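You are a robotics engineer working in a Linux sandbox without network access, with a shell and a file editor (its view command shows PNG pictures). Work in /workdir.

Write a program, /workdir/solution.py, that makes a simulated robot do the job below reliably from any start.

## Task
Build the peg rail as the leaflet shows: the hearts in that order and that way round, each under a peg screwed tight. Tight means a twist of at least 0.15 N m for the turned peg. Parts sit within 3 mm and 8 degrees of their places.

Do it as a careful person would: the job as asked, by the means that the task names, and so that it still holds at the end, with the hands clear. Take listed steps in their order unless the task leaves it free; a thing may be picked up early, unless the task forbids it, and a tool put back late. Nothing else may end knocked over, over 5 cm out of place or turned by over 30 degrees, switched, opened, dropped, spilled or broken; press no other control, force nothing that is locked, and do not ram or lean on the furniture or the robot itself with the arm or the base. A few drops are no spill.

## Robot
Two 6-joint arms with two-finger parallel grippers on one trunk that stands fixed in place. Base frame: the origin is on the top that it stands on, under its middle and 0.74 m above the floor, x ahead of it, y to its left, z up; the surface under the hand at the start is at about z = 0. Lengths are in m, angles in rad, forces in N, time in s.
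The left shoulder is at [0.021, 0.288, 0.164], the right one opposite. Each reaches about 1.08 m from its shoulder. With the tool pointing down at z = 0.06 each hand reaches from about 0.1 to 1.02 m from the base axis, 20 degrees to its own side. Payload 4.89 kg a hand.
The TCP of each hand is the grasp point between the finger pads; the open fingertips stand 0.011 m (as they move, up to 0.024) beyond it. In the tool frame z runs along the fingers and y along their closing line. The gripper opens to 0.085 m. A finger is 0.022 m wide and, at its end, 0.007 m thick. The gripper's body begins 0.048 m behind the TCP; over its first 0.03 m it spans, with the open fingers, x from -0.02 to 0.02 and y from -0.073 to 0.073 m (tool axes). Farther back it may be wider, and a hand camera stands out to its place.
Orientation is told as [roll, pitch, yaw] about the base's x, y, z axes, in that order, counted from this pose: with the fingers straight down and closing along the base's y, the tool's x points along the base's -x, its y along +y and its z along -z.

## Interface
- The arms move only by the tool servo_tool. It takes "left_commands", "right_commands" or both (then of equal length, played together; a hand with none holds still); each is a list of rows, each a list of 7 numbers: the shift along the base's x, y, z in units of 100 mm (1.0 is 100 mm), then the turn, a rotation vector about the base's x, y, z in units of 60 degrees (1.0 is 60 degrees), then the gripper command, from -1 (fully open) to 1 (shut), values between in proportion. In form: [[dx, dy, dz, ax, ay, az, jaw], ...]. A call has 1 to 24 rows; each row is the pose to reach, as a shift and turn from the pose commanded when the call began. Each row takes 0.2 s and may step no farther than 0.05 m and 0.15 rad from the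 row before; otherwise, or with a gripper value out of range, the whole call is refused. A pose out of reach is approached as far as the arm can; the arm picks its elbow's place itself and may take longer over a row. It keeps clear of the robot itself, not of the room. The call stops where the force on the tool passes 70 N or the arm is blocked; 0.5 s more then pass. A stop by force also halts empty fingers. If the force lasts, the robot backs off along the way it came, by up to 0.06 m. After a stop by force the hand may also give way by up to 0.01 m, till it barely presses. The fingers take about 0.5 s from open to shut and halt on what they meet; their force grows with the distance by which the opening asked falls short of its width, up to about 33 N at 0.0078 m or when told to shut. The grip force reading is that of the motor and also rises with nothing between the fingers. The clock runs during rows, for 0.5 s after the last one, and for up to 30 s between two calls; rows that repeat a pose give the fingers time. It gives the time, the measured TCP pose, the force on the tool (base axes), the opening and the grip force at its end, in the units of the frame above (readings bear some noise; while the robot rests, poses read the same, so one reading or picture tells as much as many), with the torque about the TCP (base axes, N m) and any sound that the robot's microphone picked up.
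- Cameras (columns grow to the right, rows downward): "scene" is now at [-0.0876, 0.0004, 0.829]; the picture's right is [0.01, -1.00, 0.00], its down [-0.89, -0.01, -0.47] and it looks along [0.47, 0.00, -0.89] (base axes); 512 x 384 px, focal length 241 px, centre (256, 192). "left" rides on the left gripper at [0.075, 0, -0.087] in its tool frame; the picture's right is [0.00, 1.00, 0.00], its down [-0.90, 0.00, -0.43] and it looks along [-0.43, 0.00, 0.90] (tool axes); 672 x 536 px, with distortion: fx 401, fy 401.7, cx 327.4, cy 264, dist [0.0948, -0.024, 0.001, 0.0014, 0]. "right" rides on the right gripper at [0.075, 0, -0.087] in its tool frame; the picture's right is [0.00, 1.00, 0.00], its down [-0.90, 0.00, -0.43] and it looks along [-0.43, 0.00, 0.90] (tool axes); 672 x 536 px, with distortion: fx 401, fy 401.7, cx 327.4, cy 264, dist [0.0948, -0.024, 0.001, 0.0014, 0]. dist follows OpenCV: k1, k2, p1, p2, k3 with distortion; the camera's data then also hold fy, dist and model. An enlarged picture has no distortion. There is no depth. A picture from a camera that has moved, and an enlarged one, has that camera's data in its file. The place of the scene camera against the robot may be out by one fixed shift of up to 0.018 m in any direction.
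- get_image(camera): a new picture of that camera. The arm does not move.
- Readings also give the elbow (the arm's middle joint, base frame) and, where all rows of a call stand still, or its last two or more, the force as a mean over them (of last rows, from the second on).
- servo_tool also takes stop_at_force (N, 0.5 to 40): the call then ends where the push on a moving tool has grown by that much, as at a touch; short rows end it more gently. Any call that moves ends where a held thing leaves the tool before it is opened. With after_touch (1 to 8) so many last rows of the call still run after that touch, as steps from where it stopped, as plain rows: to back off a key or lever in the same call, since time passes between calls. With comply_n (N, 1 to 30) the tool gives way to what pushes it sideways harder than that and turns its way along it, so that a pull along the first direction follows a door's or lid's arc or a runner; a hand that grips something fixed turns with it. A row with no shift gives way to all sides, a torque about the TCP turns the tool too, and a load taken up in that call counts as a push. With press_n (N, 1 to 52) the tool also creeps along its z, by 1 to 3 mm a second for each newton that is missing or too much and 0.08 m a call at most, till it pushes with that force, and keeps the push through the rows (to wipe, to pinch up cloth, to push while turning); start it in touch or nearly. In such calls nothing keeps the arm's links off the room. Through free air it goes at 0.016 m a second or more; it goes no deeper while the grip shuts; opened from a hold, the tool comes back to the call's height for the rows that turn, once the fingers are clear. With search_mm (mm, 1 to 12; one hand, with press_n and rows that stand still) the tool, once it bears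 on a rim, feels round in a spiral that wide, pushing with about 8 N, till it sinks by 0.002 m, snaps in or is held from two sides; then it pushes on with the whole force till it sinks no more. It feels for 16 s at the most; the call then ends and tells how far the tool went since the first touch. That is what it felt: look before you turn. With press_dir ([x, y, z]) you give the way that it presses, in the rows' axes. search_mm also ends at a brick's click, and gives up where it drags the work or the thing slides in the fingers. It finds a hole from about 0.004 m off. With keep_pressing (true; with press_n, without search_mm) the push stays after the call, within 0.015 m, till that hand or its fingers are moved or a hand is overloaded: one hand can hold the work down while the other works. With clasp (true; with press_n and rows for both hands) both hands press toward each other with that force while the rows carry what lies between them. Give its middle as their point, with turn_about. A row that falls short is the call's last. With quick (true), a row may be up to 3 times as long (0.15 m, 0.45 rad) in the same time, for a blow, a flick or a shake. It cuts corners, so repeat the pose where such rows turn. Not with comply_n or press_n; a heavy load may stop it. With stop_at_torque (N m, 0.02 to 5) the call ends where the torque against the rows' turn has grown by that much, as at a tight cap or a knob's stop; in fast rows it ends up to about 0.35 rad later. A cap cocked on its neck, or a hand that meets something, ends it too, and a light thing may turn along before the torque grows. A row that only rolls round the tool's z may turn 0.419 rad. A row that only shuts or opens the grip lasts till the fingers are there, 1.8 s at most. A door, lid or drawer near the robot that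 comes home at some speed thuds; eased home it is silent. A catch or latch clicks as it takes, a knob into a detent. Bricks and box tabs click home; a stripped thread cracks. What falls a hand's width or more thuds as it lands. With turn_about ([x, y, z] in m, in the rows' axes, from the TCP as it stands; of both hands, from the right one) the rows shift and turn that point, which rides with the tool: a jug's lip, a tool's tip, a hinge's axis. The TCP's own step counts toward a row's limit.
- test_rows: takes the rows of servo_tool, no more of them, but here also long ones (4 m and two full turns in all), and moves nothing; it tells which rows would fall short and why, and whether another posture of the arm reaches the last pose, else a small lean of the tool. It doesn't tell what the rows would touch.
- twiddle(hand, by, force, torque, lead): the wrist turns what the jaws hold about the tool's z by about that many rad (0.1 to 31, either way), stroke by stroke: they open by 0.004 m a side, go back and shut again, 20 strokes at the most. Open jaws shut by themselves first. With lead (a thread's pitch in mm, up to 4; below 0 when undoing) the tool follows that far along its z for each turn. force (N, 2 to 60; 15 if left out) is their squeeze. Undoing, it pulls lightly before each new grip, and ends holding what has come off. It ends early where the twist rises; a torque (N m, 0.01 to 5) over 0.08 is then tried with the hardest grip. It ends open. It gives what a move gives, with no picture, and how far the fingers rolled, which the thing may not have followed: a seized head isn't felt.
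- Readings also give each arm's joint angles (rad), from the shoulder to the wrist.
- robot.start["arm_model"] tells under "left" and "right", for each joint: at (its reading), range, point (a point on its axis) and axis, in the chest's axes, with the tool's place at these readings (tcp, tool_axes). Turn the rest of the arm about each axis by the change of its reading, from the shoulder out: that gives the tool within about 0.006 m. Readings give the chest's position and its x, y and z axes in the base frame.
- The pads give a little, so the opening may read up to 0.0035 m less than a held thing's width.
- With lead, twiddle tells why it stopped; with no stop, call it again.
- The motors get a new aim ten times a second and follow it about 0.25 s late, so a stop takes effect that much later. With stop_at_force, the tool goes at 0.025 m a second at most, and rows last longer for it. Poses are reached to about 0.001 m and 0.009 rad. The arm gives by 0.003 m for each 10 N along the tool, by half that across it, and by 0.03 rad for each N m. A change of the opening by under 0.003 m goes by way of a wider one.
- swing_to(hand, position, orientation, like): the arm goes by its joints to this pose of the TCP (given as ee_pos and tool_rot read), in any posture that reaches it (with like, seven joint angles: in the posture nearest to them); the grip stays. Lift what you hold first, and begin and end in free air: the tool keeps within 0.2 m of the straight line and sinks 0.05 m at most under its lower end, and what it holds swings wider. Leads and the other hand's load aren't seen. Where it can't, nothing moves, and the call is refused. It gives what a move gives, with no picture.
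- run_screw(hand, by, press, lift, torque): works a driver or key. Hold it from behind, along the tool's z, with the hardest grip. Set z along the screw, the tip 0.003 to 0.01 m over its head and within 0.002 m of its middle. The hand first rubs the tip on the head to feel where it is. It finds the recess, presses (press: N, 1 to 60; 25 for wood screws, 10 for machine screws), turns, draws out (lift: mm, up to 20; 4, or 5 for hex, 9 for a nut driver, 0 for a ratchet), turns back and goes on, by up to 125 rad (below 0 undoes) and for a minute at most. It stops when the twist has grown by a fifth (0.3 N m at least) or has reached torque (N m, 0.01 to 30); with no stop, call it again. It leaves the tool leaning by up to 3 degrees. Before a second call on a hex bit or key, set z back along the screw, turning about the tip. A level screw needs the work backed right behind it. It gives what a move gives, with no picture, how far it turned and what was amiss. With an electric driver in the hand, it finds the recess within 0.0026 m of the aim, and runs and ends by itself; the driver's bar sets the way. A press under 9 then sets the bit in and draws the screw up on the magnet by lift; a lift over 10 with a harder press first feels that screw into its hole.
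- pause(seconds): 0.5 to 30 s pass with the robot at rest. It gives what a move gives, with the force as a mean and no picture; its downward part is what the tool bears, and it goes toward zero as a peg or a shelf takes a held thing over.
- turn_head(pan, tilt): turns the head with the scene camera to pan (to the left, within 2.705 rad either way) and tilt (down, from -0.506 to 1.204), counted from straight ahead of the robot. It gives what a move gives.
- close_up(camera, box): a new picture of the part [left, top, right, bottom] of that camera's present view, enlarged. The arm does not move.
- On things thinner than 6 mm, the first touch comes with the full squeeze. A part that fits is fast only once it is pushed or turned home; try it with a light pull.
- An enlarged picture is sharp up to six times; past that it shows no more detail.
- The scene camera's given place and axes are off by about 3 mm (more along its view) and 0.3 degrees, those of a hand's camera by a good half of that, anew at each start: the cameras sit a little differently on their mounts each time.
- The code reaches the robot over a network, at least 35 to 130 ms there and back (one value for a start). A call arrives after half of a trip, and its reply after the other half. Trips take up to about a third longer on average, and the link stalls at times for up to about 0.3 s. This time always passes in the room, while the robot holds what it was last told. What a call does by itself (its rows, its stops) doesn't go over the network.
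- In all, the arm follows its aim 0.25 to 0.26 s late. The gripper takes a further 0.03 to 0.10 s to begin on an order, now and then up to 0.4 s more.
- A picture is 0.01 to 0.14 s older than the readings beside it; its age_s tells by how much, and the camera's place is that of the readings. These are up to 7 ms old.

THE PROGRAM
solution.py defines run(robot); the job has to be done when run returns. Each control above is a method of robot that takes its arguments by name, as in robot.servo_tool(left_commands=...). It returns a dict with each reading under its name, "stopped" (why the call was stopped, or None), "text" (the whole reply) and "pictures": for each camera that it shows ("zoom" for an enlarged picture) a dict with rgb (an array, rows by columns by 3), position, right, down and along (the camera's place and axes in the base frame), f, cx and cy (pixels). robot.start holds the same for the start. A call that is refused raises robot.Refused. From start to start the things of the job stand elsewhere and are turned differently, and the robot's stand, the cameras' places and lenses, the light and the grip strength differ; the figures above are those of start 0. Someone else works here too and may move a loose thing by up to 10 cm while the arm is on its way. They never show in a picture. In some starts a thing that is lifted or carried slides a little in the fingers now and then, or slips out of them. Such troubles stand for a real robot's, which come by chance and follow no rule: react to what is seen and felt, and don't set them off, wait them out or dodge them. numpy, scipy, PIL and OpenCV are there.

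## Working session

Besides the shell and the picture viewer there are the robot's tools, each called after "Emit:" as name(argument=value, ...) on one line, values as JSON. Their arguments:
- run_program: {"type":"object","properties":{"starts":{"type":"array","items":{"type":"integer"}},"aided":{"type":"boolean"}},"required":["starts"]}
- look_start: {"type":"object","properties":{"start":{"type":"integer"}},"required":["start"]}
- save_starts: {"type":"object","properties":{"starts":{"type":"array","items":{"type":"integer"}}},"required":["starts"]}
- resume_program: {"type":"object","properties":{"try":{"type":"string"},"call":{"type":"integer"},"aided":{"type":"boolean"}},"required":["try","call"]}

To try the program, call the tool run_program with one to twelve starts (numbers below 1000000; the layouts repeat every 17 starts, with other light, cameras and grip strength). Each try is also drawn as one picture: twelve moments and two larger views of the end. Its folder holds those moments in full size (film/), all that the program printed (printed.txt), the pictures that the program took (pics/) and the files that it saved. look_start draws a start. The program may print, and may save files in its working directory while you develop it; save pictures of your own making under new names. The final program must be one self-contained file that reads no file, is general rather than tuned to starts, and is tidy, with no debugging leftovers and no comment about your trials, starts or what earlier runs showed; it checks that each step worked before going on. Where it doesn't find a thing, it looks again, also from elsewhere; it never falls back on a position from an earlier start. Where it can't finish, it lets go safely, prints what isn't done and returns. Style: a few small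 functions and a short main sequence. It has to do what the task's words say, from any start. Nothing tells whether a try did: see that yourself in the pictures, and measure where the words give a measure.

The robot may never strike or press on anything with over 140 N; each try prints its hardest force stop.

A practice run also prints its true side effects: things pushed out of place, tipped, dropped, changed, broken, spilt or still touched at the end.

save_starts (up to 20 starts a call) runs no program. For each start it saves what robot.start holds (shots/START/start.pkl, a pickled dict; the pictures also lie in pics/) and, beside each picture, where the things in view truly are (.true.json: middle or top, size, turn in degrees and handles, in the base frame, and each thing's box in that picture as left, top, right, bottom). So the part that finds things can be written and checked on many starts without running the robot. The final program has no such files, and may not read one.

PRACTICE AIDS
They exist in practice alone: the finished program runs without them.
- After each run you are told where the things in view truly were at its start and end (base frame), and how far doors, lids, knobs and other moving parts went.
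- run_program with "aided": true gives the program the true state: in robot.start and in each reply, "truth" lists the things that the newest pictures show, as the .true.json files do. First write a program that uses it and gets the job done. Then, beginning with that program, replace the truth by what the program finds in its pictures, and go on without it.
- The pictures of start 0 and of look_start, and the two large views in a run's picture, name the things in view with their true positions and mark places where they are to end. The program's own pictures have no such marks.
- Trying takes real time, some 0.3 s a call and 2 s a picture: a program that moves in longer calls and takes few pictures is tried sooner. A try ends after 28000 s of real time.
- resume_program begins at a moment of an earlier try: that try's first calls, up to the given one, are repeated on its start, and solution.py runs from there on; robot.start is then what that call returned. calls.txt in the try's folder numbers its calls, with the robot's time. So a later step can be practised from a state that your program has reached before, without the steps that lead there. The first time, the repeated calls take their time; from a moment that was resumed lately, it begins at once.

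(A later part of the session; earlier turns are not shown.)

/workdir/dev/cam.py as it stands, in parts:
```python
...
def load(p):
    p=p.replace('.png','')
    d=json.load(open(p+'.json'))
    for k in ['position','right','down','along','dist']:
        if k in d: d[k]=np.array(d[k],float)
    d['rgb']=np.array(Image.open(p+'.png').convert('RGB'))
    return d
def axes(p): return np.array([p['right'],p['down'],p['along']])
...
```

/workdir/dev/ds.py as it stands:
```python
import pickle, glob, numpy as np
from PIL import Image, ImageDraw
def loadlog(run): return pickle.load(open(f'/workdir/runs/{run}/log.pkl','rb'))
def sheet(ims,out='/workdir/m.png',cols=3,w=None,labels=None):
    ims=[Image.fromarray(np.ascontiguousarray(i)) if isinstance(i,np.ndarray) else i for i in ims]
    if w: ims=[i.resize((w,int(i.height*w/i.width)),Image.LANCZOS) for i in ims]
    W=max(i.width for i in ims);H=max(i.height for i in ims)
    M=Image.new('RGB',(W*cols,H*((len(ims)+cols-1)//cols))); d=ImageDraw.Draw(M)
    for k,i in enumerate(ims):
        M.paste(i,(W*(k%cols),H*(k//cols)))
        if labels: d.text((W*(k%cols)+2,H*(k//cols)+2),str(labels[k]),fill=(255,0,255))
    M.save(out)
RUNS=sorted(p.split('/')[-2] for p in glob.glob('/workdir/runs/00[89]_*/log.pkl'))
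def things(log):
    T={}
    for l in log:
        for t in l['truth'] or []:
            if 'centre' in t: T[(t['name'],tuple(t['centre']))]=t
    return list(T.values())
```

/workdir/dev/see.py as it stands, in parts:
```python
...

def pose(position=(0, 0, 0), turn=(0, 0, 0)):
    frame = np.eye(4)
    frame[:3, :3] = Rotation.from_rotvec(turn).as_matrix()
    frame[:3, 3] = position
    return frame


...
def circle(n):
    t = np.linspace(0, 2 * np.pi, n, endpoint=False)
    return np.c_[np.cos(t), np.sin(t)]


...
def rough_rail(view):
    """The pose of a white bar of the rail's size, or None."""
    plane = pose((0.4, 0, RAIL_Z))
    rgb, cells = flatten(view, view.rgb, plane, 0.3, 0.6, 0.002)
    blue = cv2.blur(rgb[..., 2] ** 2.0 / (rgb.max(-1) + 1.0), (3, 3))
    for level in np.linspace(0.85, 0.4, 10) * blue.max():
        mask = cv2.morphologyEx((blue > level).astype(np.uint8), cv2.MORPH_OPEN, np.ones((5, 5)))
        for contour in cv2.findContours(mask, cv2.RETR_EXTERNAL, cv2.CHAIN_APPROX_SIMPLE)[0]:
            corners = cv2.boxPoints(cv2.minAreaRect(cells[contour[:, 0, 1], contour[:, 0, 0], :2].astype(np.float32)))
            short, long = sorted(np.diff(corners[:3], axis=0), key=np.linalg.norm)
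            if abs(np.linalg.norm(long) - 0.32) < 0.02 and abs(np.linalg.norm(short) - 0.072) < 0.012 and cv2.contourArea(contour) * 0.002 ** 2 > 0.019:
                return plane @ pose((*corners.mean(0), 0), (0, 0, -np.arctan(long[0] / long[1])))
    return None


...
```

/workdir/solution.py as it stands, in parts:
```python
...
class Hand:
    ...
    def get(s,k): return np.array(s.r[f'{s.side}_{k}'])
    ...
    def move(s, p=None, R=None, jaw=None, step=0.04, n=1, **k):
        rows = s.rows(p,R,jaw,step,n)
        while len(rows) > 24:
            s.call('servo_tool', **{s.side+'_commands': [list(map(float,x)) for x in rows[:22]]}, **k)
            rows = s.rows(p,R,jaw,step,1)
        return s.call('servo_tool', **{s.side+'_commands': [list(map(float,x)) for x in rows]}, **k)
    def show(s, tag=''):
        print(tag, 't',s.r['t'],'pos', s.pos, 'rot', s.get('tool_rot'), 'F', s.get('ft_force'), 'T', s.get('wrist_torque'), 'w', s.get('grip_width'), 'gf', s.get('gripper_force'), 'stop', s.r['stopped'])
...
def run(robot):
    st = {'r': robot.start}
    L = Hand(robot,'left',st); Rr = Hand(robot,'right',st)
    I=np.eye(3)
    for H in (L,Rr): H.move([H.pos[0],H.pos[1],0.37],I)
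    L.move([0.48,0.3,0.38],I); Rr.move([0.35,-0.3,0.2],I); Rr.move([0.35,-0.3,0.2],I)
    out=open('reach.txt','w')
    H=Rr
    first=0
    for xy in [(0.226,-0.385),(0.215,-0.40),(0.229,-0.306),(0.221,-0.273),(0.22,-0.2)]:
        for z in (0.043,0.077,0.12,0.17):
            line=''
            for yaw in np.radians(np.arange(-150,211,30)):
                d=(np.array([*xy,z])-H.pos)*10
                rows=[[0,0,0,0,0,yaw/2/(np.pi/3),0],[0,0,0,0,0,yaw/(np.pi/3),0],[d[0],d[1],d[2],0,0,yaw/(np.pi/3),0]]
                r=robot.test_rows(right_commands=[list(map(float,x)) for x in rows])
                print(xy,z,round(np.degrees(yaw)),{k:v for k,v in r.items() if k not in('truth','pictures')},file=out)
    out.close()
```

View /workdir/m.png

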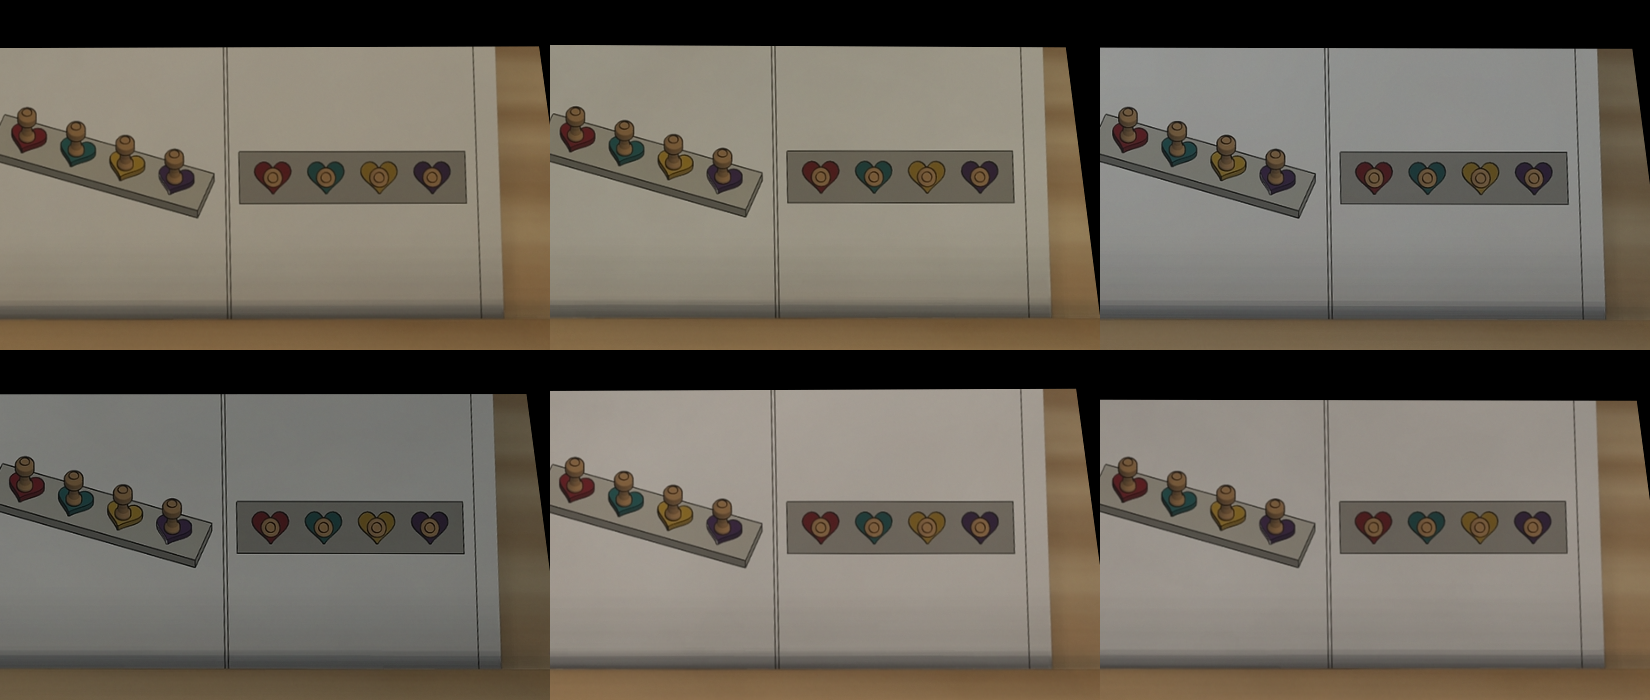

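```bash
cd /workdir/dev; cat > main.py <<'E'
"""Builds the peg rail: reads the leaflet, sets the hearts on their studs and screws a peg tight on each.

A pose is a 4 x 4 matrix in the base frame. A hand's pose is the identity when its fingers point down and
close along y. A part's origin is the middle of its hole on its underside; a heart's tip points along -y.
"""
from collections import namedtuple
from itertools import product

import cv2
import numpy as np
from scipy.spatial.transform import Rotation

# The kit: lengths in m, outlines and profiles in mm.
MM = 0.001
BOARD_Z, BATTEN_Z, RAIL_Z = 0.021, 0.031, 0.037
STUDS = (0.1125, 0.0375, -0.0375, -0.1125)
STUD_HEIGHT, HEART_HEIGHT, THREAD_PITCH = 0.0187, 0.010, 1.25
HALF_HEART = np.array([(0, -22.5), (0.7, -22.3), (1.25, -21.85), (2.27, -20.17), (5.4, -16.5), (10.3, -12), (18, -5.3),
                       (22.2, -0.65), (24.85, 4), (25.8, 8.7), (24.85, 13.55), (22.25, 17.4), (18, 20.4),
                       (13.3, 21.55), (9.2, 21.1), (5.65, 19.35), (2.65, 16.55), (1.1, 14.15), (0, 13.67)])
PEG_PROFILE = [(0, 11.5), (5.4, 11.5), (11.4, 7.9), (20.5, 6.8), (30.7, 7.4), (37, 13.5), (49.5, 13.5), (54, 6.5)]
COLOURS = ("red", "yellow", "teal", "purple")
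PAINTS = {"red": (354, 0.70, 0.25), "yellow": (45, 0.70, 0.15), "teal": (185, 0.58, 0.25),
          "purple": (272, 0.45, 0.25), "peg": (30, 0.43, 0.25)}  # hue, saturation, tolerance

# How far a pose may be off before a fit: shifts along and turns about x, y, z.
LEVEL = (0.003, 0.003, 0, 0, 0, 0.1)
FREE = (0.003, 0.003, 0.01, 0.2, 0.2, 0.1)
IN_HAND = (0.003, 0.001, 0.003, 0.01, 0.1, 0.05)
MOUNT = (0.002, 0.002, 0.002, 0.004, 0.004, 0.004)

TOUCH_FORCE, TIGHT_TORQUE = 5, 0.25
ATTEMPTS = 6

Part = namedtuple("Part", "name frame")
Grasp = namedtuple("Grasp", "hand part held width")  # held: the part's pose in the hand's frame


class Trouble(Exception):
    """A step did not work."""


# Geometry

def pose(position=(0, 0, 0), roll=0, pitch=0, yaw=0):
    frame = np.eye(4)
    frame[:3, :3] = Rotation.from_euler("xyz", (roll, pitch, yaw)).as_matrix()
    frame[:3, 3] = position
    return frame


def coordinates(frame):
    """x, y, z, roll, pitch and yaw of a pose."""
    return np.r_[frame[:3, 3], Rotation.from_matrix(frame[:3, :3]).as_euler("xyz")]


def up(height):
    return pose((0, 0, height))


def at_height(frame, z):
    return up(z - frame[2, 3]) @ frame


def nudge(frame, change):
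    """The pose shifted by change[:3] and turned about its own origin by change[3:], in the outer axes."""
    moved = pose((0, 0, 0), *change[3:]) @ frame
    moved[:3, 3] = frame[:3, 3] + change[:3]
    return moved


def apart(a, b):
    return np.linalg.norm(a[:3, 3] - b[:3, 3])


def tilt(frame):
    return np.arccos(np.clip(frame[2, 2], -1, 1))


def carry(frame, points):
    return np.asarray(points) @ frame[:3, :3].T + frame[:3, 3]


def unit(vectors):
    return vectors / (np.linalg.norm(vectors, axis=-1, keepdims=True) + 1e-12)


def grid(xs, ys, zs=(0,)):
    return np.stack(np.meshgrid(xs, ys, zs, indexing="ij"), -1).reshape(-1, 3)


def resample(line, step):
    line = np.asarray(line, float)
    cuts = np.ceil(np.linalg.norm(np.diff(line, axis=0), axis=1) / step).astype(int)
    return np.vstack([np.linspace(a, b, n, endpoint=False) for a, b, n in zip(line, line[1:], cuts)] + [line[-1]])


def rectangle(a, b, step):
    return resample([(a, b), (-a, b), (-a, -b), (a, -b), (a, b)], step)[:-1]


def loft(outline, profile):
    """A solid as a stack of rings: the outline, scaled at each (height, scale) of the profile."""
    return np.array([np.c_[outline * scale, np.full(len(outline), height)] for height, scale in profile]) * MM


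# A shape is a list of solids.
inv = np.linalg.inv
CIRCLE = np.array([(np.cos(t), np.sin(t)) for t in np.radians(range(0, 360, 8))])
HEART_LINE = resample(np.vstack([HALF_HEART, HALF_HEART[-2::-1] * (-1, 1)]), 2)[:-1]
HEART = [loft(HEART_LINE, [(0, 0), (0, 1), (10, 1), (10, 0)]), loft(rectangle(5.8, 5.8, 2), [(10, 1.1), (10, 1), (0, 1)])]
PEG = [loft(CIRCLE, [(0, 0), *resample(PEG_PROFILE, 2), (54, 0)])]
SHANK = loft(CIRCLE, [*resample([(10, 4), (17.5, 4), (18.7, 3)], 1), (18.7, 0)])
FOOT = loft(rectangle(5.45, 5.45, 1), [(0, 1.01), (0, 1), (6, 1), (7.5, 0.75)])
PLANK = loft(rectangle(35.8, 159.8, 4), [(-3, 1), (-1.5, 1), (-1.5, 0)])
PAGE = pose((0.19, 0, -RAIL_Z), pitch=np.radians(-63))  # the leaflet's foot on the rail's frame, x up the page


def shape_of(name):
    return PEG if name == "peg" else HEART


def rail_shape(hearts=0, pegs=0):
    """What shows of the rail with so many hearts and pegs on it."""
    return [PLANK] + [FOOT + (0, y, 0) for y in STUDS[hearts:]] + [SHANK + (0, y, 0) for y in STUDS[pegs:]]


def visible_edges(shape, eye):
    """Middles and spans of the shape's outlines and creases as seen from eye, all in the shape's frame."""
    middles, spans, discs = [], [], []
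    for rings in shape:
        around, rise = np.roll(rings, -1, 1) - rings, np.diff(rings, axis=0)
        normal = unit(np.cross(around[1:] + around[:-1], rise + np.roll(rise, -1, 1)))
        front = (normal * (eye - rings[1:])).sum(-1) > 0
        crease = (normal[1:] * normal[:-1]).sum(-1) < 0.88
        rim, side = (front[1:] != front[:-1]) | (front[1:] & crease), front != np.roll(front, 1, 1)
        middles += [(rings + around / 2)[1:-1][rim], (rings[:-1] + rise / 2)[side]]
        spans += [around[1:-1][rim], rise[side]]
        if rings.shape[1] == len(CIRCLE):
            discs += list(np.c_[rings.mean(1), rings[:, 0, 0] - rings[..., 0].mean(1)])
    middles, spans, discs = np.vstack(middles), np.vstack(spans), np.reshape(discs, (-1, 4))
    rays = eye - middles
    share = (discs[:, 2] - middles[:, 2:]) / rays[:, 2:]
    off_axis = np.linalg.norm(middles[:, None, :2] + share[..., None] * rays[:, None, :2] - discs[:, :2], axis=-1)
    seen = ~((share > 1e-3) & (off_axis < discs[:, 3] - 0.1 * MM)).any(1)
    return middles[seen], spans[seen]


# Seeing

class View:
    """A picture with its camera's pose, the edges in it and its colours."""

    def __init__(self, picture, mount=np.eye(4), white=1.0):
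        given = pose(picture["position"])
        given[:3, :3] = np.transpose([picture[axis] for axis in ("right", "down", "along")])
        self.frame, self.rgb = given @ mount, picture["rgb"]
        self.focal = np.array([picture["f"], picture.get("fy", picture["f"])])
        self.centre = np.array([picture["cx"], picture["cy"]]) - 0.5
        self.dist = np.array(picture.get("dist", np.zeros(5)), float)
        smooth = cv2.GaussianBlur(self.rgb.astype(np.float32), (0, 0), 1)
        dy, dx = np.gradient(smooth - cv2.GaussianBlur(smooth, (0, 0), 4), axis=(0, 1))
        xx, yy, xy = (dx * dx).sum(-1), (dy * dy).sum(-1), (dx * dy).sum(-1)
        scale = xx + yy + 2 * np.median(xx + yy) + 1e-3
        self.edges = np.dstack([(xx - yy) / scale, 2 * xy / scale, np.sqrt(xx + yy)])
        hue, saturation, value = cv2.split(cv2.cvtColor(np.float32(smooth / white), cv2.COLOR_RGB2HSV))
        self.chroma = saturation * np.exp(1j * np.radians(hue)) * (value > 0.1)

    def project(self, points):
        local = carry(inv(self.frame), points)
        x, y = np.moveaxis(np.clip(local[..., :2] / np.maximum(local[..., 2:], MM), -1.3, 1.3), -1, 0)
        k1, k2, p1, p2, k3 = self.dist
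        r2 = x * x + y * y
        gain = 1 + r2 * (k1 + r2 * (k2 + r2 * k3))
        bent = [x * gain + 2 * p1 * x * y + p2 * (r2 + 2 * x * x), y * gain + p1 * (r2 + 2 * y * y) + 2 * p2 * x * y]
        return np.stack(bent, -1) * self.focal + self.centre

    def on_plane(self, pixels, z):
        flat = (np.reshape(pixels, (-1, 1, 2)) - self.centre) / self.focal
        flat = cv2.undistortPoints(flat, np.eye(3), self.dist)[:, 0]
        rays = np.c_[flat, np.ones(len(flat))] @ self.frame[:3, :3].T
        return self.frame[:3, 3] + rays * (z - self.frame[2, 3]) / np.minimum(rays[:, 2:], -0.05)

    def sample(self, image, points):
        """The image at an array (rows by columns) of points; 0 outside the picture."""
        return cv2.remap(image, np.float32(self.project(points)), None, cv2.INTER_LINEAR)

    def paint(self, name):
        hue, saturation, tolerance = PAINTS[name]
        return np.float32(np.abs(self.chroma - saturation * np.exp(1j * np.radians(hue))) < tolerance)

    def outline(self, shape, frame):
        """Points on the shape's visible edges, with the edges' normals and lengths in the picture."""
        middles, spans = visible_edges(shape, carry(inv(frame), self.frame[:3, 3]))
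        along = self.project(carry(frame, middles + spans / 2)) - self.project(carry(frame, middles - spans / 2))
        return carry(frame, middles), unit(along[:, ::-1] * (1, -1)), np.linalg.norm(along, axis=1)

    def edge_match(self, pixels, normals):
        """For a row of pixels per normal: how well the picture's edges agree with it (-1 to 1), and their steepness."""
        field = cv2.remap(self.edges, np.float32(pixels), None, cv2.INTER_LINEAR)
        x, y = normals.T[..., None]
        return field[..., 0] * (x * x - y * y) + field[..., 1] * 2 * x * y, field[..., 2]


def edge_terms(view, shape, frame, reach):
    """For each outline point: the offsets and strengths of the edges within reach pixels of it, its length,
    and how it shifts with the shape's pose and with the camera's mount."""
    points, normals, lengths = view.outline(shape, frame)
    steps = np.arange(-reach - 1, reach + 2)
    match, steep = view.edge_match(view.project(points)[:, None] + steps[:, None] * normals[:, None], normals)
    before, here, after = steep[:, :-2], steep[:, 1:-1], steep[:, 2:]
    peak = (here > before) & (here >= after) & (np.minimum(before, after) > 0)
    offsets = steps[1:-1] + peak * 0.5 * (before - after) / np.minimum(before - 2 * here + after, -1e-9)
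    strengths = peak * np.maximum(match[:, 1:-1], 0) ** 2 * np.sqrt(here / (here.max(1, keepdims=True) + 1e-9))
    local = carry(inv(view.frame), points)
    slope = np.c_[normals, -(normals * local[:, :2]).sum(1) / local[:, 2]] * view.focal[0] / local[:, 2:]
    outer = slope @ view.frame[:3, :3].T
    shifts = np.c_[outer, np.cross(points - frame[:3, 3], outer), -slope, -np.cross(local, slope)]
    return offsets, strengths, np.minimum(lengths, 4), shifts


def fit(views, shape, frame, spread, reach=8):
    """The pose that lays the shape's edges on those of the views. If spread has twelve values,
    the views' common camera mount is corrected too."""
    spread, total = np.r_[spread, np.zeros(12 - len(spread))], np.zeros(12)
    for reach in (reach, reach // 2 + 2, 4, 3):
        terms = [edge_terms(view, shape, frame, reach) for view in views]
        offsets, strengths, lengths, shifts = map(np.concatenate, zip(*terms))
        shifts, step = shifts * spread, np.zeros(12)
        for width in np.geomspace(reach / 2, 0.9, 12):
            weights = strengths * np.exp(-0.5 * ((offsets - (shifts @ step)[:, None]) / width) ** 2)
            weights *= (lengths / (weights.sum(1) + 0.15))[:, None] / (4 * width ** 2)
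            step = np.linalg.solve(shifts.T * weights.sum(1) @ shifts + np.eye(12),
                                   shifts.T @ (weights * offsets).sum(1) - total)
        total += step
        frame = nudge(frame, (step * spread)[:6])
        for view in views:
            view.frame = view.frame @ nudge(np.eye(4), (step * spread)[6:])
    return frame


def agreement(view, shape, frame):
    """The share of the shape's outline that lies on edges of the picture."""
    offsets, strengths, lengths, _ = edge_terms(view, shape, frame, 3)
    return (strengths * (np.abs(offsets) < 1.5)).max(1) @ lengths / (lengths.sum() + 1e-9)


def has_colour(view, name, frame):
    body = grid((-5, 5), (-5, 5), (5, 25, 45)) if name == "peg" else grid((-19, -15, 15, 19), (6, 10, 14), (10,))
    return view.sample(view.paint(name), carry(frame, body * MM)[None]).mean() > 0.6


def shows(view, name, frame):
    """Whether the picture shows this part at this pose."""
    return has_colour(view, name, frame) and agreement(view, shape_of(name), frame) > (0.33 if name == "peg" else 0.45)


def scan(view, shape, frame):
    """The best edge match among the pose's level shifts of up to about 22 pixels, and the pose that has it."""
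    steps = np.arange(-22, 23, 2) * apart(frame, view.frame) / view.focal[0]
    shifts = grid(steps, steps)
    points, normals, lengths = view.outline(shape, frame)
    some = np.searchsorted(np.cumsum(lengths), np.linspace(0, lengths.sum(), 70, endpoint=False))
    scores = view.edge_match(view.project(points[some, None] + shifts), normals[some])[0].mean(0)
    return scores.max(), pose(shifts[scores.argmax()]) @ frame


def ranked(view, shape, frames):
    return [frame for _, frame in sorted((scan(view, shape, frame) for frame in frames), key=lambda hit: -hit[0])]


def settle(view, name, guess):
    """The part near the guessed pose, raised or tilted only if the picture clearly says so; None if it isn't there."""
    shape = shape_of(name)
    level = fit([view], shape, guess, LEVEL)
    free = fit([view], shape, level, FREE)
    frame = free if agreement(view, shape, free) > agreement(view, shape, level) + 0.1 else level
    return Part(name, frame) if shows(view, name, frame) else None


def grounded(view, rail, frame):
    """A pose that was found on the board's level, moved along the line of sight to the surface that is there."""
    x, y, _ = carry(inv(rail), frame[:3, 3])
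    ground = RAIL_Z if abs(x) < 0.036 and abs(y) < 0.16 else BOARD_Z if abs(x - 0.04) < 0.15 and abs(y) < 0.36 else 0
    sight = frame[:3, 3] - view.frame[:3, 3]
    return pose(sight * (ground - BOARD_Z) / sight[2]) @ frame


def find_hearts(view, rail):
    found = []
    for colour in COLOURS:
        _, _, stats, centres = cv2.connectedComponentsWithStats(np.uint8(view.paint(colour)))
        for pixels, place in zip(stats[1:, cv2.CC_STAT_AREA], view.on_plane(centres, BOARD_Z)[1:]):
            area = pixels * (apart(pose(place), view.frame) / view.focal[0]) ** 2
            if 3e-4 < area < 5e-3 and carry(inv(rail @ PAGE), place)[2] > 0:
                guess = ranked(view, HEART, [pose(place, yaw=yaw) for yaw in np.radians(range(0, 360, 12))])[0]
                found.append(settle(view, colour, grounded(view, rail, guess)))
    return [part for part in found if part]


def find_pegs(view, rail, lying=False):
    rows, columns = view.rgb.shape[:2]
    places = view.on_plane(grid(range(20, columns, 40), range(20, rows, 36))[:, :2], BOARD_Z)
    places = places[carry(inv(rail @ PAGE), places)[:, 2] > -0.02]
    postures = [np.eye(4)]
    if lying:
        postures = [pose(yaw=yaw) @ pose((-0.027, 0, 0.0115), pitch=1.52) for yaw in np.radians(range(0, 360, 15))]
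    found = []
    for guess in ranked(view, PEG, [pose(place) @ posture for place in places for posture in postures])[:25]:
        if has_colour(view, "peg", guess):
            found = merged(found, [settle(view, "peg", grounded(view, rail, guess))])
    return found


def middle(part):
    return carry(part.frame, (0, 0, 0.03 if part.name == "peg" else 0.005))


def same(a, b):
    return a.name == b.name and (a.name != "peg" or np.linalg.norm(middle(a) - middle(b)) < 0.035)


def merged(parts, more):
    """The parts, and those of more that are not among them."""
    for part in more:
        if part and not any(same(part, known) for known in parts):
            parts = parts + [part]
    return parts


def flatten(view, image, plane, half_x, half_y, step):
    """The image laid out on a plane (rows along its x, columns along its y), and each cell's place in that plane."""
    xs, ys = np.arange(-half_x, half_x, step), np.arange(-half_y, half_y, step)
    cells = grid(xs, ys).reshape(len(xs), len(ys), 3)
    return view.sample(image, carry(plane, cells)), cells


def rough_rail(view):
    """The pose of a white bar of the rail's size, or None."""
    plane, step = pose((0.4, 0, RAIL_Z)), 0.002
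    rgb, cells = flatten(view, view.rgb, plane, 0.3, 0.6, step)
    whiteness = cv2.blur(rgb[..., 2] ** 2.0 / (rgb.max(-1) + 1.0), (3, 3))
    for level in np.linspace(0.85, 0.4, 10) * whiteness.max():
        mask = cv2.morphologyEx(np.uint8(whiteness > level), cv2.MORPH_OPEN, np.ones((5, 5)))
        for contour in cv2.findContours(mask, cv2.RETR_EXTERNAL, cv2.CHAIN_APPROX_SIMPLE)[0]:
            corners = cv2.boxPoints(cv2.minAreaRect(np.float32(cells[contour[:, 0, 1], contour[:, 0, 0], :2])))
            across, along = sorted(np.diff(corners[:3], axis=0), key=np.linalg.norm)
            size = np.linalg.norm([across, along], axis=1)
            if np.allclose(size, (0.072, 0.32), atol=0.015) and cv2.contourArea(contour) * step ** 2 > 0.019:
                return plane @ pose((*corners.mean(0), 0), yaw=-np.arctan(along[0] / along[1]))
    return None


def drawn_heart(scale, yaw):
    """A heart under its peg as the leaflet draws it from above, at scale cells a mm."""
    sheet = np.zeros((288, 288), np.float32)
    line = HEART_LINE @ pose(yaw=yaw)[:2, :2].T
    cv2.fillPoly(sheet, [np.int32(144 + 4 * line[:, ::-1])], 1)
    cv2.circle(sheet, (144, 144), 56, 0, -1)
    return cv2.resize(sheet, None, fx=scale / 4, fy=scale / 4, interpolation=cv2.INTER_AREA)


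def read_top_view(view, page):
    """(colour, yaw) of the hearts in the leaflet's view from above, from left to right; None if it doesn't show."""
    drawings = [(drawn_heart(scale, yaw), yaw)
                for scale in (0.6, 0.7, 0.8, 0.9) for yaw in np.radians((-180, -90, 0, 90))]
    hearts = []
    for colour in COLOURS:
        sheet, cells = flatten(view, view.paint(colour), page, 0.07, 0.11, 0.0004)
        misfits = [(cv2.matchTemplate(sheet, drawing, cv2.TM_SQDIFF) / drawing.sum(), len(drawing), yaw)
                   for drawing, yaw in drawings]
        misfit, size, yaw = min(misfits, key=lambda entry: entry[0].min())
        row, column = np.add(np.unravel_index(misfit.argmin(), misfit.shape), size // 2)
        hearts.append((*cells[row, column, 1::-1], misfit.min(), colour, yaw))
    ys, xs, misfits, colours, yaws = zip(*sorted(hearts, reverse=True))
    in_a_row = np.ptp(xs) < 0.003 and np.ptp(np.diff(ys)) < 0.003
    return list(zip(colours, yaws)) if in_a_row and max(misfits) < 0.7 else None


# Moving

def path(start, end, count):
    """So many poses that ease from one set of coordinates to another."""
    shares = np.linspace(0, 1, count + 1)[1:, None]
    return [pose(c[:3], *c[3:]) for c in start + (end - start) * shares ** 2 * (3 - 2 * shares)]


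class Hand:
    def __init__(self, robot, side):
        self.robot, self.side, self.sign = robot, side, 1 if side == "left" else -1
        self.mount, self.white, self.jaw, self.grasp = np.eye(4), 1.0, -1.0, None
        self.read(robot.start)

    def read(self, reply):
        """Takes the readings of a reply and returns why its call was stopped, if it was."""
        self.aim = np.r_[reply[self.side + "_ee_pos"], reply[self.side + "_tool_rot"]]
        self.frame, self.width = pose(self.aim[:3], *self.aim[3:]), reply[self.side + "_grip_width"]
        joints = reply[self.side + "_joint angles"]
        wound = self.sign * (joints[-1] - joints[0])
        self.aim[5] += 2 * np.pi * np.round((wound - self.aim[5]) / (2 * np.pi))
        return reply.get("stopped")

    def rows(self, frames, start):
        turns = [Rotation.from_matrix((frame @ inv(start))[:3, :3]).as_rotvec(degrees=True) / 60 for frame in frames]
        rows = [np.r_[(frame - start)[:3, 3] * 10, turn, self.jaw].tolist() for frame, turn in zip(frames, turns)]
        return {self.side + "_commands": rows}

    def follow(self, frames, **options):
        """Runs through the poses and returns why it stopped early, if it did."""
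        start = pose(self.aim[:3], *self.aim[3:])
        for first in range(0, len(frames), 20):
            leg = frames[first:first + 20]
            stopped = self.read(self.robot.servo_tool(**self.rows(leg, start), **options))
            if stopped:
                return stopped
            start = leg[-1]
        return None

    def move(self, target, step=0.045, **options):
        """Goes straight to the pose and returns why it stopped early, if it did."""
        end = coordinates(target)
        count = 1.5 * max(np.linalg.norm((end - self.aim)[:3]) / step, np.abs(end - self.aim)[3:].sum() / 0.14)
        stopped = self.follow(path(self.aim, end, int(count) + 2) + [target], **options)
        if not stopped and apart(self.frame, target) > 0.008:
            self.aim = end
            raise Trouble(f"the {self.side} hand fell short")
        return stopped

    def go(self, target, **options):
        stopped = self.move(target, **options)
        if stopped:
            raise Trouble(f"the {self.side} hand was stopped: {stopped}")

    def go_exactly(self, target):
        for _ in range(4):
            self.go(target)
            if apart(self.frame, target) < 0.35 * MM:
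                break

    def reaches(self, targets):
        corners = [self.aim] + [coordinates(target) for target in targets]
        frames = [frame for start, end in zip(corners, corners[1:]) for frame in path(start, end, 4)]
        return "fall short" not in self.robot.test_rows(**self.rows(frames, self.frame))["text"]

    def open_to(self, width):
        self.jaw = float(np.clip(1 - 2 * width / 0.085, -1, 1))
        return self.read(self.robot.servo_tool(**self.rows([self.frame], self.frame)))

    def look(self, box=None):
        if box is None:
            picture = self.robot.get_image(camera=self.side)["pictures"][self.side]
        else:
            picture = self.robot.close_up(camera=self.side, box=box)["pictures"]["zoom"]
        return View(picture, self.mount, self.white)

    def rise(self, z):
        if self.frame[2, 3] < z - 0.005:
            self.go(at_height(self.frame, z))

    def park(self, rail):
        spot = above(rail, 0.2, self.sign * 0.38, 0.48)
        if apart(self.frame, spot) > 0.01:
            self.rise(0.2)
            self.go(spot)


def above(rail, x, y, z, **turn):
    """A hand's pose at height z over the place x, y of the rail's frame."""
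    return at_height(rail, z) @ pose((x, y, 0), **turn)


# Choosing a grasp

def fingertip(width):
    """How far the fingertips stand beyond the TCP at this opening."""
    return np.interp(width, (0.02, 0.04, 0.05, 0.06, 0.07, 0.085), (0.024, 0.0225, 0.021, 0.0188, 0.0162, 0.0107))


def opening(width):
    return width + (0.018 if width < 0.03 else 0.011)


def hand_boxes(width):
    """The room that a hand needs to grip this width, as lower and upper corners in x, |y| and z of its frame."""
    tip, half = fingertip(width), opening(width) / 2
    boxes = np.array([(-0.011, width / 2, -tip, 0.011, half + 0.007),            # pads
                      (-0.011, width / 2, 0.006 - tip, 0.011, half + 0.0137),    # fingers
                      (-0.02, 0, 0.04 - tip, 0.02, half + 0.027),                # knuckles
                      (-0.035, 0, 0.04, 0.035, 0.075),                           # body
                      (-0.095, 0, 0.07, 0.052, 0.05),                            # camera
                      (-0.17, 0, 0.24, 0.17, 0.17)])                             # wrist
    return boxes[:, :3], np.c_[boxes[:, 3:], np.ones(len(boxes))]


def clearance(frame, width, floor, obstacles):
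    """The least gap between the obstacle points and a hand that comes along its fingers to this pose."""
    lower, upper = hand_boxes(width)
    corners = np.vstack([grid((a[0], b[0]), (-b[1], b[1]), (a[2],)) for a, b in zip(lower, upper)])
    if carry(frame, corners)[:, 2].min() < floor + MM:
        return 0
    local = carry(inv(frame), obstacles)[:, None]
    local[..., 1] = np.abs(local[..., 1])
    return np.linalg.norm(np.maximum(np.maximum(lower - local, local - upper), 0), axis=-1).min()


def points_of(part):
    return carry(part.frame, shape_of(part.name)[0][1:-1, ::2].reshape(-1, 3))


def obstacle_points(rail, parts):
    """Points on the parts, the rail, its studs, the jig's battens and board, and the leaflet."""
    rims = [loft(rectangle(a, b, 3), [((z - RAIL_Z) / MM, 1)])[0] + (x, 0, 0) for x, a, b, z in
            ((0, 36, 160, RAIL_Z), (0, 48, 110, BATTEN_Z), (0, 20, 172, BATTEN_Z))]
    studs = grid((-0.004, 0.004), np.add.outer(STUDS, (-0.004, 0.004)).ravel(), (STUD_HEIGHT,))
    leaflet = carry(PAGE, grid(np.arange(0, 0.3, 0.008), np.arange(-0.215, 0.22, 0.01)))
    return np.vstack([carry(rail, np.vstack([*rims, studs, leaflet]))] + [points_of(part) for part in parts])


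def grips(name):
    """Ways to hold a part, as (its pose in the hand's frame, the width gripped, how awkward that is)."""
    if name == "peg":
        holds = [((0, 0, 0.0433), yaw, 0.027, 0) for yaw in range(0, 180, 30)]
    else:
        holds = [((0, 0.0087, 0.005), 90, 0.052, 0), ((0, 0, 0.005), 0, 0.044, 0.3),
                 ((0.0007, 0.0007, 0.005), 42, 0.044, 0.2), ((-0.0007, 0.0007, 0.005), -42, 0.044, 0.2)]
    leans = (0, 15, -15, 30, -30) + ((45, -45, 60, -60) if name == "peg" else ())
    for (point, yaw, width, cost), flip, lean in product(holds, (0, 180), np.radians(leans)):
        hand = pose(point, 0, lean, np.radians(yaw + flip)) @ up(fingertip(width) - 0.011 * np.cos(lean) ** 2)
        lowest = carry(hand, grid((-0.011, 0.011), (0,), (-fingertip(width),)))[:, 2].min()
        yield inv(up(max(0, 0.0018 - lowest)) @ hand), width, cost + 3 * abs(lean)


def carrying_height(name):
    return 0.175 if name == "peg" else 0.13


def way_in(frame):
    """A hand's poses on its way to a grasp: clear of everything, and close enough for a last look."""
    return frame @ up(0.17), frame @ up(0.07)


# The job

class Job:
    def __init__(self, robot):
        self.robot, self.hands = robot, [Hand(robot, "left"), Hand(robot, "right")]
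        self.rail, self.loose, self.built = pose((0.32, 0, RAIL_Z)), [], []
        self.chance = np.random.default_rng(0)

    def obstacles(self, but=None):
        return obstacle_points(self.rail, self.built + [p for p in self.loose if not (but and same(p, but))])

    def rail_shape(self):
        pegs = sum(part.name == "peg" for part in self.built)
        return rail_shape(len(self.built) - pegs, pegs)

    def park(self):
        for hand in sorted(self.hands, key=lambda hand: hand.frame[2, 3]):
            hand.park(self.rail)


def find_rail(job):
    for hand in job.hands:
        hand.rise(0.45)
    hint = rough_rail(View(job.robot.get_image(camera="scene")["pictures"]["scene"]))
    if hint is not None:
        job.rail = hint
    job.park()


def calibrate(job, hand):
    """Finds the rail, and on it the white balance and the true mount of this hand's camera."""
    for x, y in product((0, 0.08, -0.06), (0, 0.12, -0.12)):
        hand.go(above(job.rail, x, y, 0.32))
        views = [hand.look()]
        rail = rough_rail(views[0])
        if rail is not None:
            break
    else:
        raise Trouble("the rail was not found")
    paint = carry(rail, grid((-0.025, 0.025), np.linspace(-0.15, 0.15, 30)))
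    hand.white = np.median(views[0].sample(views[0].rgb, paint[None])[0], axis=0)
    for yaw in (-1.7, 0, 1.7):
        hand.go(above(rail, 0, 0, 0.15, yaw=yaw))
        views.append(hand.look())
    given = views[0].frame
    rail = fit(views, [PLANK], rail, LEVEL + MOUNT, 16)
    job.rail = fit(views, rail_shape(), rail, LEVEL + MOUNT, 6)
    if agreement(views[2], rail_shape()[1:], job.rail) < 0.25:
        raise Trouble("the studs were not found")
    hand.mount = hand.mount @ inv(given) @ views[0].frame
    hand.park(job.rail)


def read_leaflet(job):
    """The hearts' colours and poses on the rail, in the order of the leaflet's steps."""
    for y, hand in product((-0.15, 0, 0.15), job.hands):
        page = job.rail @ PAGE @ pose((0.07, y, 0))
        hand.go(above(job.rail, 0.08, y / 3, 0.28, pitch=-0.45))
        u, v = np.clip(hand.look().project(page[:3, 3]), (135, 108), (537, 428)).astype(int).tolist()
        hearts = read_top_view(hand.look([u - 135, v - 108, u + 135, v + 108]), page)
        hand.park(job.rail)
        if hearts:
            return [Part(colour, pose((0, stud, 0), yaw=yaw)) for (colour, yaw), stud in zip(hearts, STUDS)]
    raise Trouble("the leaflet could not be read")


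def survey(job, name):
    """Looks for the loose parts, from more places until all those of this name are found."""
    count = len(STUDS) - sum(part.name == "peg" for part in job.built) if name == "peg" else 1
    known, views = list(job.built), []
    for x, y in ((0.015, 0.18), (0.06, 0.08), (-0.07, 0.1), (0.015, 0.36)):
        for hand in job.hands:
            spot = above(job.rail, x, hand.sign * y, 0.35)
            if hand.reaches([spot]):
                hand.go(spot)
                views.append(hand.look())
                hand.park(job.rail)
                known = merged(known, find_hearts(views[-1], job.rail) + find_pegs(views[-1], job.rail))
        while views and name == "peg" and sum(part.name == name for part in known[len(job.built):]) < count:
            known = merged(known, find_pegs(views.pop(), job.rail, lying=True))
        job.loose = known[len(job.built):]
        if sum(part.name == name for part in job.loose) >= count:
            break
    return [part for part in job.loose if part.name == name]


def choose_grasp(job, parts, goal):
    """The least awkward grasp on one of the parts that is clear of other things and in reach, at the goal too."""
    options = []
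    for part in parts:
        obstacles, floor = job.obstacles(but=part), points_of(part)[:, 2].min()
        for held, width, cost in grips(part.name):
            frame = part.frame @ inv(held)
            turns = [coordinates(frame)[5], 0 if part.name == "peg" else coordinates(goal @ inv(held))[5]]
            gap = clearance(frame, width, floor, obstacles) if tilt(frame) < 1.1 and max(np.abs(turns)) < 2.7 else 0
            if part.name != "peg":
                gap = min(gap, clearance(goal @ inv(held), width, 0, obstacle_points(job.rail, job.built)) * 2)
            cost += 300 * max(0, 0.007 - gap) + 0.05 * np.abs(turns).sum() + 0.3 * job.chance.random()
            options += [(cost + 3 * abs(frame[1, 3] - hand.sign * 0.1), Grasp(hand, part, held, width))
                        for hand in job.hands if gap > 0.0015]
    for _, grasp in sorted(options, key=lambda option: option[0]):
        frame, height = grasp.part.frame @ inv(grasp.held), carrying_height(grasp.part.name)
        way = [way_in(frame)[0], frame @ up(-0.008), at_height(frame, height)]
        if grasp.part.name != "peg":
            way += [at_height(goal @ inv(grasp.held), height), goal @ inv(grasp.held)]
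        if grasp.hand.reaches(way):
            return grasp
    raise Trouble(f"no grasp on the {parts[0].name} part is clear and in reach")


def pick_up(job, grasp):
    """Takes a last look at the part from close by, grips it and lifts it."""
    hand, part = grasp.hand, grasp.part
    hand.open_to(opening(grasp.width))
    for frame in way_in(part.frame @ inv(grasp.held)):
        hand.go(frame)
    view = hand.look()
    seen = settle(view, part.name, scan(view, shape_of(part.name), part.frame)[1])
    if not seen or apart(seen.frame, part.frame) > 0.015:
        raise Trouble(f"the {part.name} part is no longer where it was")
    frame = seen.frame @ inv(grasp.held)
    hand.go(frame @ up(0.055))
    hand.go(frame, stop_at_force=TOUCH_FORCE)
    hand.open_to(0)
    if abs(hand.width - grasp.width) > 0.004:
        raise Trouble(f"the fingers did not close on the {part.name} part")
    hand.grasp = grasp._replace(held=inv(hand.frame) @ seen.frame)
    job.loose = [other for other in job.loose if not same(other, part)]
    hand.rise(carrying_height(part.name))


def see_held(hand, view):
    """Measures how the part sits between the fingers now."""
    name, held = hand.grasp.part.name, hand.grasp.held
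    view.frame = inv(hand.frame) @ view.frame
    held = fit([view], shape_of(name), held, IN_HAND, 16)
    if not shows(view, name, held):
        raise Trouble(f"the {name} part does not show between the fingers")
    hand.grasp = hand.grasp._replace(held=held)
    return held


def lower_onto_stud(job, hand, place):
    """Lines the held part up over its place on the rail and lowers it till it touches. Returns its height there."""
    name = hand.grasp.part.name
    hand.go(at_height(job.rail @ place @ inv(hand.grasp.held), carrying_height(name)))
    view = hand.look()
    job.rail = fit([view], job.rail_shape(), job.rail, LEVEL)
    ready = at_height(job.rail @ place, RAIL_Z + STUD_HEIGHT + 0.005)
    hand.go(ready @ inv(see_held(hand, view)))
    hand.go_exactly(ready @ inv(see_held(hand, hand.look())))
    hand.move(at_height(hand.frame @ hand.grasp.held, RAIL_Z + place[2, 3] - 0.003) @ inv(hand.grasp.held),
              step=0.003, stop_at_force=TOUCH_FORCE)
    return (hand.frame @ hand.grasp.held)[2, 3] - RAIL_Z


def let_go(hand):
    hand.open_to(opening(hand.grasp.width))
    hand.grasp = None


def set_down(job, hand):
    """Stands the held part on the nearest free spot of the board."""
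    grasp, obstacles = hand.grasp, job.obstacles()
    hand.rise(carrying_height(grasp.part.name))
    held = see_held(hand, hand.look())
    spots = carry(job.rail, grid((-0.08, 0.09, 0.12), np.arange(-0.24, 0.25, 0.02), (BOARD_Z - RAIL_Z,)))
    room = np.linalg.norm(spots[:, None, :2] - obstacles[:, :2], axis=-1).min(1)
    order = np.argsort(np.linalg.norm(spots - hand.frame[:3, 3], axis=1) - 30 * np.minimum(room, 0.05) + 2 * abs(spots[:, 1]))
    for spot, yaw in product(spots[order], np.radians((0, 45, -45, 90, -90, 135, -135))):
        frame = pose(spot, yaw=yaw - coordinates(inv(held))[5]) @ inv(held)
        over = at_height(frame, carrying_height(grasp.part.name))
        if clearance(frame, grasp.width, 0, obstacles) > 0.008 and hand.reaches([over, frame, way_in(frame)[0]]):
            hand.go(over)
            hand.go(up(0.01) @ frame)
            hand.move(up(-0.01) @ frame, step=0.003, stop_at_force=TOUCH_FORCE)
            let_go(hand)
            hand.go(way_in(frame)[0])
            return
    raise Trouble("there is no free spot on the board")


def fetch(job, name, goal):
    parts = survey(job, name)
    if not parts:
        raise Trouble(f"the {name} part was not found")
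    grasp = choose_grasp(job, parts, goal)
    pick_up(job, grasp)
    return grasp.hand


def set_heart(job, heart):
    hand = fetch(job, heart.name, job.rail @ heart.frame)
    if abs(lower_onto_stud(job, hand, heart.frame)) > 0.002:
        raise Trouble(f"the {heart.name} heart did not go down on its stud")
    let_go(hand)
    hand.rise(0.16)
    goal = job.rail @ heart.frame
    seen = settle(hand.look(), heart.name, goal)
    if not seen or apart(seen.frame, goal) > 0.002:
        raise Trouble(f"the {heart.name} heart does not sit on its stud")
    job.built.append(seen)


def start_thread(job, hand, stud):
    """Sets the held peg on the stud and turns it without letting go, until its thread holds."""
    held = hand.grasp.held
    place = stud @ pose(yaw=2.4 - hand.sign * 0.6 - coordinates(inv(held))[5])
    if abs(lower_onto_stud(job, hand, place) - STUD_HEIGHT) > 0.003:
        raise Trouble("the peg did not meet its stud")
    peg = hand.frame @ hand.grasp.held
    hand.follow([peg @ pose(yaw=-turn) @ inv(hand.grasp.held) for turn in np.linspace(0, 4.8, 37)[1:]], press_n=4)
    if not hand.move(up(0.004) @ hand.frame, step=0.001, stop_at_force=4):
        raise Trouble("the peg's thread did not take")
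    let_go(hand)


def tighten(job, hand, stud):
    hand.go_exactly(at_height(job.rail @ stud, RAIL_Z + STUD_HEIGHT + 0.055))
    for _ in range(4):
        stopped = hand.read(job.robot.twiddle(hand=hand.side, by=31, force=20, torque=TIGHT_TORQUE, lead=THREAD_PITCH))
        if stopped:
            break
    hand.open_to(opening(0.027))
    if not stopped or "torque" not in stopped:
        raise Trouble(f"the peg did not come tight: {stopped}")


def screw_peg(job, peg):
    hand = fetch(job, "peg", None)
    if tilt(hand.grasp.held) > 0.1:
        set_down(job, hand)
        job.park()
        hand = fetch(job, "peg", None)
    start_thread(job, hand, peg.frame)
    tighten(job, hand, peg.frame)
    hand.rise(0.18)
    goal = job.rail @ peg.frame
    seen = settle(hand.look(), "peg", goal)
    if not seen or apart(seen.frame, goal) > 0.003:
        raise Trouble("the peg does not sit on its heart")
    job.built.append(seen)


def clear_hands(job):
    """Sets down whatever is held and takes the hands out of the way."""
    for hand in job.hands:
        if hand.grasp and hand.width > 0.015:
            set_down(job, hand)
        elif hand.jaw == 1:
            hand.open_to(0.065)
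        hand.grasp = None
    job.park()


def persist(job, step, *arguments):
    """Runs a step until it works, clearing the hands after each go."""
    for attempt in range(1, ATTEMPTS + 1):
        try:
            return step(job, *arguments)
        except Trouble as trouble:
            print(f"{trouble}")
            if attempt == ATTEMPTS:
                raise
        finally:
            clear_hands(job)


def run(robot):
    job = Job(robot)
    try:
        find_rail(job)
        for hand in job.hands:
            persist(job, calibrate, hand)
        for heart in persist(job, read_leaflet):
            persist(job, set_heart, heart)
        for y in STUDS:
            persist(job, screw_peg, Part("peg", pose((0, y, HEART_HEIGHT))))
        print("The peg rail is built.")
    except Trouble as trouble:
        print(f"Not finished: {trouble}")
E
cat > tail.py <<'E'


# ---- development logging ----
import time as _time, pickle as _pickle, traceback as _tb
np.set_printoptions(precision=2, suppress=True, linewidth=200)
_LOG = open("log.txt", "w")
_S = {"t": 0, "pic": 0, "tests": 0, "truth": None}
_REC = []
def _log(*a):
    print(f"[{_S['t']:6.1f}]", *a, file=_LOG, flush=True)
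def _c(frame):
    c = coordinates(frame); return np.r_[c[:3] * 1e3, np.degrees(c[3:])]
class _Spy:
    def __init__(s, robot):
        s._r, s.start, s.Refused, s.n = robot, robot.start, robot.Refused, 0
    def __getattr__(s, name):
        def call(**k):
            r = getattr(s._r, name)(**k); s.n += 1
            _S["t"] = r.get("t", _S["t"])
            if name == "test_rows":
                _S["tests"] += 1
                if "fall short" in r["text"] and _S["tests"] % 10 == 1: _log("test", r["text"][:160].replace("\n", " "))
            elif name in ("get_image", "close_up"):
                _S["pic"] += 1; _log(f"#{s.n} picture", k); _S["picn"] = s.n
            else:
                side = k.get("hand") or ("left" if "left_commands" in k else "right")
                rows = k.get(side + "_commands")
                _log(f"#{s.n}", name, side, len(rows) if rows else "", {a: b for a, b in k.items() if "commands" not in a and a != "hand"} or "",
                     np.array(r[side + "_ee_pos"]) * 1e3, np.degrees(r[side + "_tool_rot"]), "F", r[side + "_ft_force"], "T", r[side + "_wrist_torque"], "w", r[side + "_grip_width"],
                     r["stopped"] or "", [f"{a}={r[a]}" for a in r if "sound" in a or "roll" in a or "strokes" in a or "hear" in a] or "")
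            return r
        return call
def _wrap(name, show=None):
    f = globals()[name]
    def g(*a, **k):
        t = _time.process_time()
        if show is None: _log(">>", name)
        try:
            r = f(*a, **k)
        except Trouble as e:
            _log("!!", name, e); raise
        if show: _log("==", name, *show(r, *a, **k), f"({_time.process_time() - t:.1f}s)")
        return r
    globals()[name] = g
for _n in ("calibrate", "set_heart", "screw_peg", "set_down", "start_thread", "tighten", "pick_up"):
    if _n in globals(): _wrap(_n)
_wrap("read_leaflet", lambda r, job: [[(p.name, int(_c(p.frame)[5])) for p in r]] + [_c(h.mount) for h in job.hands] + [_c(job.rail)])
_wrap("survey", lambda r, job, name: [f"\n      {p.name} {_c(p.frame)}" for p in job.loose])
_wrap("choose_grasp", lambda r, *a: [r.hand.side, r.part.name, r.width, "at", _c(r.part.frame @ inv(r.held)), "held", _c(r.held), "tests", _S["tests"]])
_wrap("lower_onto_stud", lambda r, job, *a: [round(r * 1e3, 2), "rail", _c(job.rail)])
_see_held = see_held
def see_held(hand, view):
    before = hand.grasp.held
    _REC.append(dict(pic=_S["picn"], hand=hand.frame, mount=hand.mount, white=hand.white, name=hand.grasp.part.name, before=before))
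    r = _see_held(hand, view); _REC[-1]["after"] = r
    _log("== held", _c(r), "change", _c(r)[:3] - _c(before)[:3], _c(r @ inv(before))[3:], "agree", round(agreement(view, shape_of(hand.grasp.part.name), r), 2))
    return r
_settle = settle
def settle(view, name, guess):
    r = _settle(view, name, guess)
    if view.frame[2, 3] < 0.32 and r:
        _log("== seen", name, _c(r.frame), "change", _c(r.frame)[:3] - _c(guess)[:3], "agree", round(agreement(view, shape_of(name), r.frame), 2))
    return r
_run = run
def run(robot):
    try:
        _run(_Spy(robot))
    except Exception:
        print(_tb.format_exc()[-1500:])
    finally:
        _pickle.dump(_REC, open("rec.pkl", "wb"))
        print("t", _S["t"], "pictures", _S["pic"], "tests", _S["tests"], "cpu", round(_time.process_time()))
E
cat > build.sh <<'E'
cat /workdir/dev/main.py /workdir/dev/tail.py $@ > /workdir/solution.py
E
cat > t_main.py <<'E'
from ds import *
from main import *
import time
np.set_printoptions(precision=3,suppress=True,linewidth=200)
M=pickle.load(open('mounts.pkl','rb'))
for run in RUNS:
    log=loadlog(run); T=things(log); y0=[t for t in T if t['name']=='white rail'][0]['centre'][1]
    rail=pose((.31,y0,RAIL_Z)); W={}; out=[]; known=[]; t=time.time()
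    for l in log:
        if l['tag']=='mid':
            v=View(l['pic']); W[l['camera']]=np.median(v.sample(v.rgb,carry(rail,grid((-.025,.025),np.linspace(-.15,.15,30)))[None])[0],0); out.append(rough_rail(v) is not None)
    for l in log:
        v=View(l['pic'],M[run,l['camera']],W[l['camera']])
        if l['tag']=='leafzoom':
            h=read_top_view(v,rail@PAGE@pose((.07,-.15,0))); out.append(h and ''.join(c[0]+str(int(np.degrees(y)/90)) for c,y in h))
        if l['tag']=='survey': known=merged(known,find_hearts(v,rail)+find_pegs(v,rail))
    err=[min(np.linalg.norm(p.frame[:3,3]-(*t['centre'][:2],BOARD_Z)) for t in T if p.name in t['name'] and 'leaf' not in t['name']) for p in known]
    print(run,out,len(known),np.round(np.array(err)*1e3,1),round(max(tilt(p.frame) for p in known),2),round(time.time()-t,1))
E
python3 t_main.py
```

```text
008_start1 [True, True, 'r-1t-1y-1p-1', 'r-1t-1y-1p-1'] 8 [0.8 1.  1.2 5.1 0.7 0.4 5.6 0.6] 0.28 4.6
008_start5 [True, True, 'r-1t-1y-1p-1', 'r-1t-1y-1p-1'] 8 [1.  0.8 0.9 1.2 1.2 1.9 0.9 0.6] 0.0 4.4
008_start9 [True, True, 'r-1t-1y-1p-1', 'r-1t-1y-1p-1'] 8 [0.8 1.1 0.6 0.6 0.4 5.7 0.6 0.4] 0.19 4.6
009_start10 [True, True, 'r-1t-1y-1p-1', 'r-1t-1y-1p-1'] 8 [1.3 0.9 0.6 0.6 1.1 0.9 0.8 0.3] 0.0 4.8
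009_start11 [True, True, 'r-1t-1y-1p-1', 'r-1t-1y-1p-1'] 8 [1.1 1.  0.9 0.9 1.  0.9 0.3 0.6] 0.0 4.8
009_start12 [True, True, 'r-1t-1y-1p-1', 'r-1t-1y-1p-1'] 8 [0.9 1.1 0.7 0.8 0.6 0.8 0.4 0.4] 0.0 5.0
009_start14 [True, True, 'r-1t-1y-1p-1', 'r-1t-1y-1p-1'] 8 [0.2 0.6 0.7 0.7 0.9 0.2 0.5 0.5] 0.0 4.6
009_start16 [True, True, 'r-1t-1y-1p-1', 'r-1t-1y-1p-1'] 8 [0.7 1.2 0.8 0.9 0.8 1.2 0.6 0.5] 0.0 4.5
009_start2 [True, True, 'r-1t-1y-1p-1', 'r-1t-1y-1p-1'] 8 [0.8 0.7 0.5 0.7 0.8 1.3 0.5 0.3] 0.0 4.4
009_start3 [True, True, 'r-1t-1y-1p-1', 'r-1t-1y-1p-1'] 8 [1.  1.6 1.5 1.1 0.9 0.8 0.5 0.5] 0.0 4.7
009_start4 [True, True, 'r-1t-1y-1p-1', 'r-1t-1y-1p-1'] 8 [1.  0.6 0.7 0.6 0.9 0.9 0.6 0.6] 0.0 4.5
009_start6 [True, True, 'r-1t-1y-1p-1', 'r-1t-1y-1p-1'] 8 [1.6 1.  1.2 1.1 1.3 1.5 0.7 0.3] 0.0 4.6
009_start7 [True, True, 'r-1t-1y-1p-1', 'r-1t-1y-1p-1'] 8 [0.7 1.1 1.  0.9 1.2 0.2 0.3 0.4] 0.0 5.3
009_start8 [True, True, 'r-1t-1y-1p-1', 'r-1t-1y-1p-1'] 8 [0.4 0.5 1.2 1.2 0.9 0.5 1.3 0.6] 0.0 4.4
```

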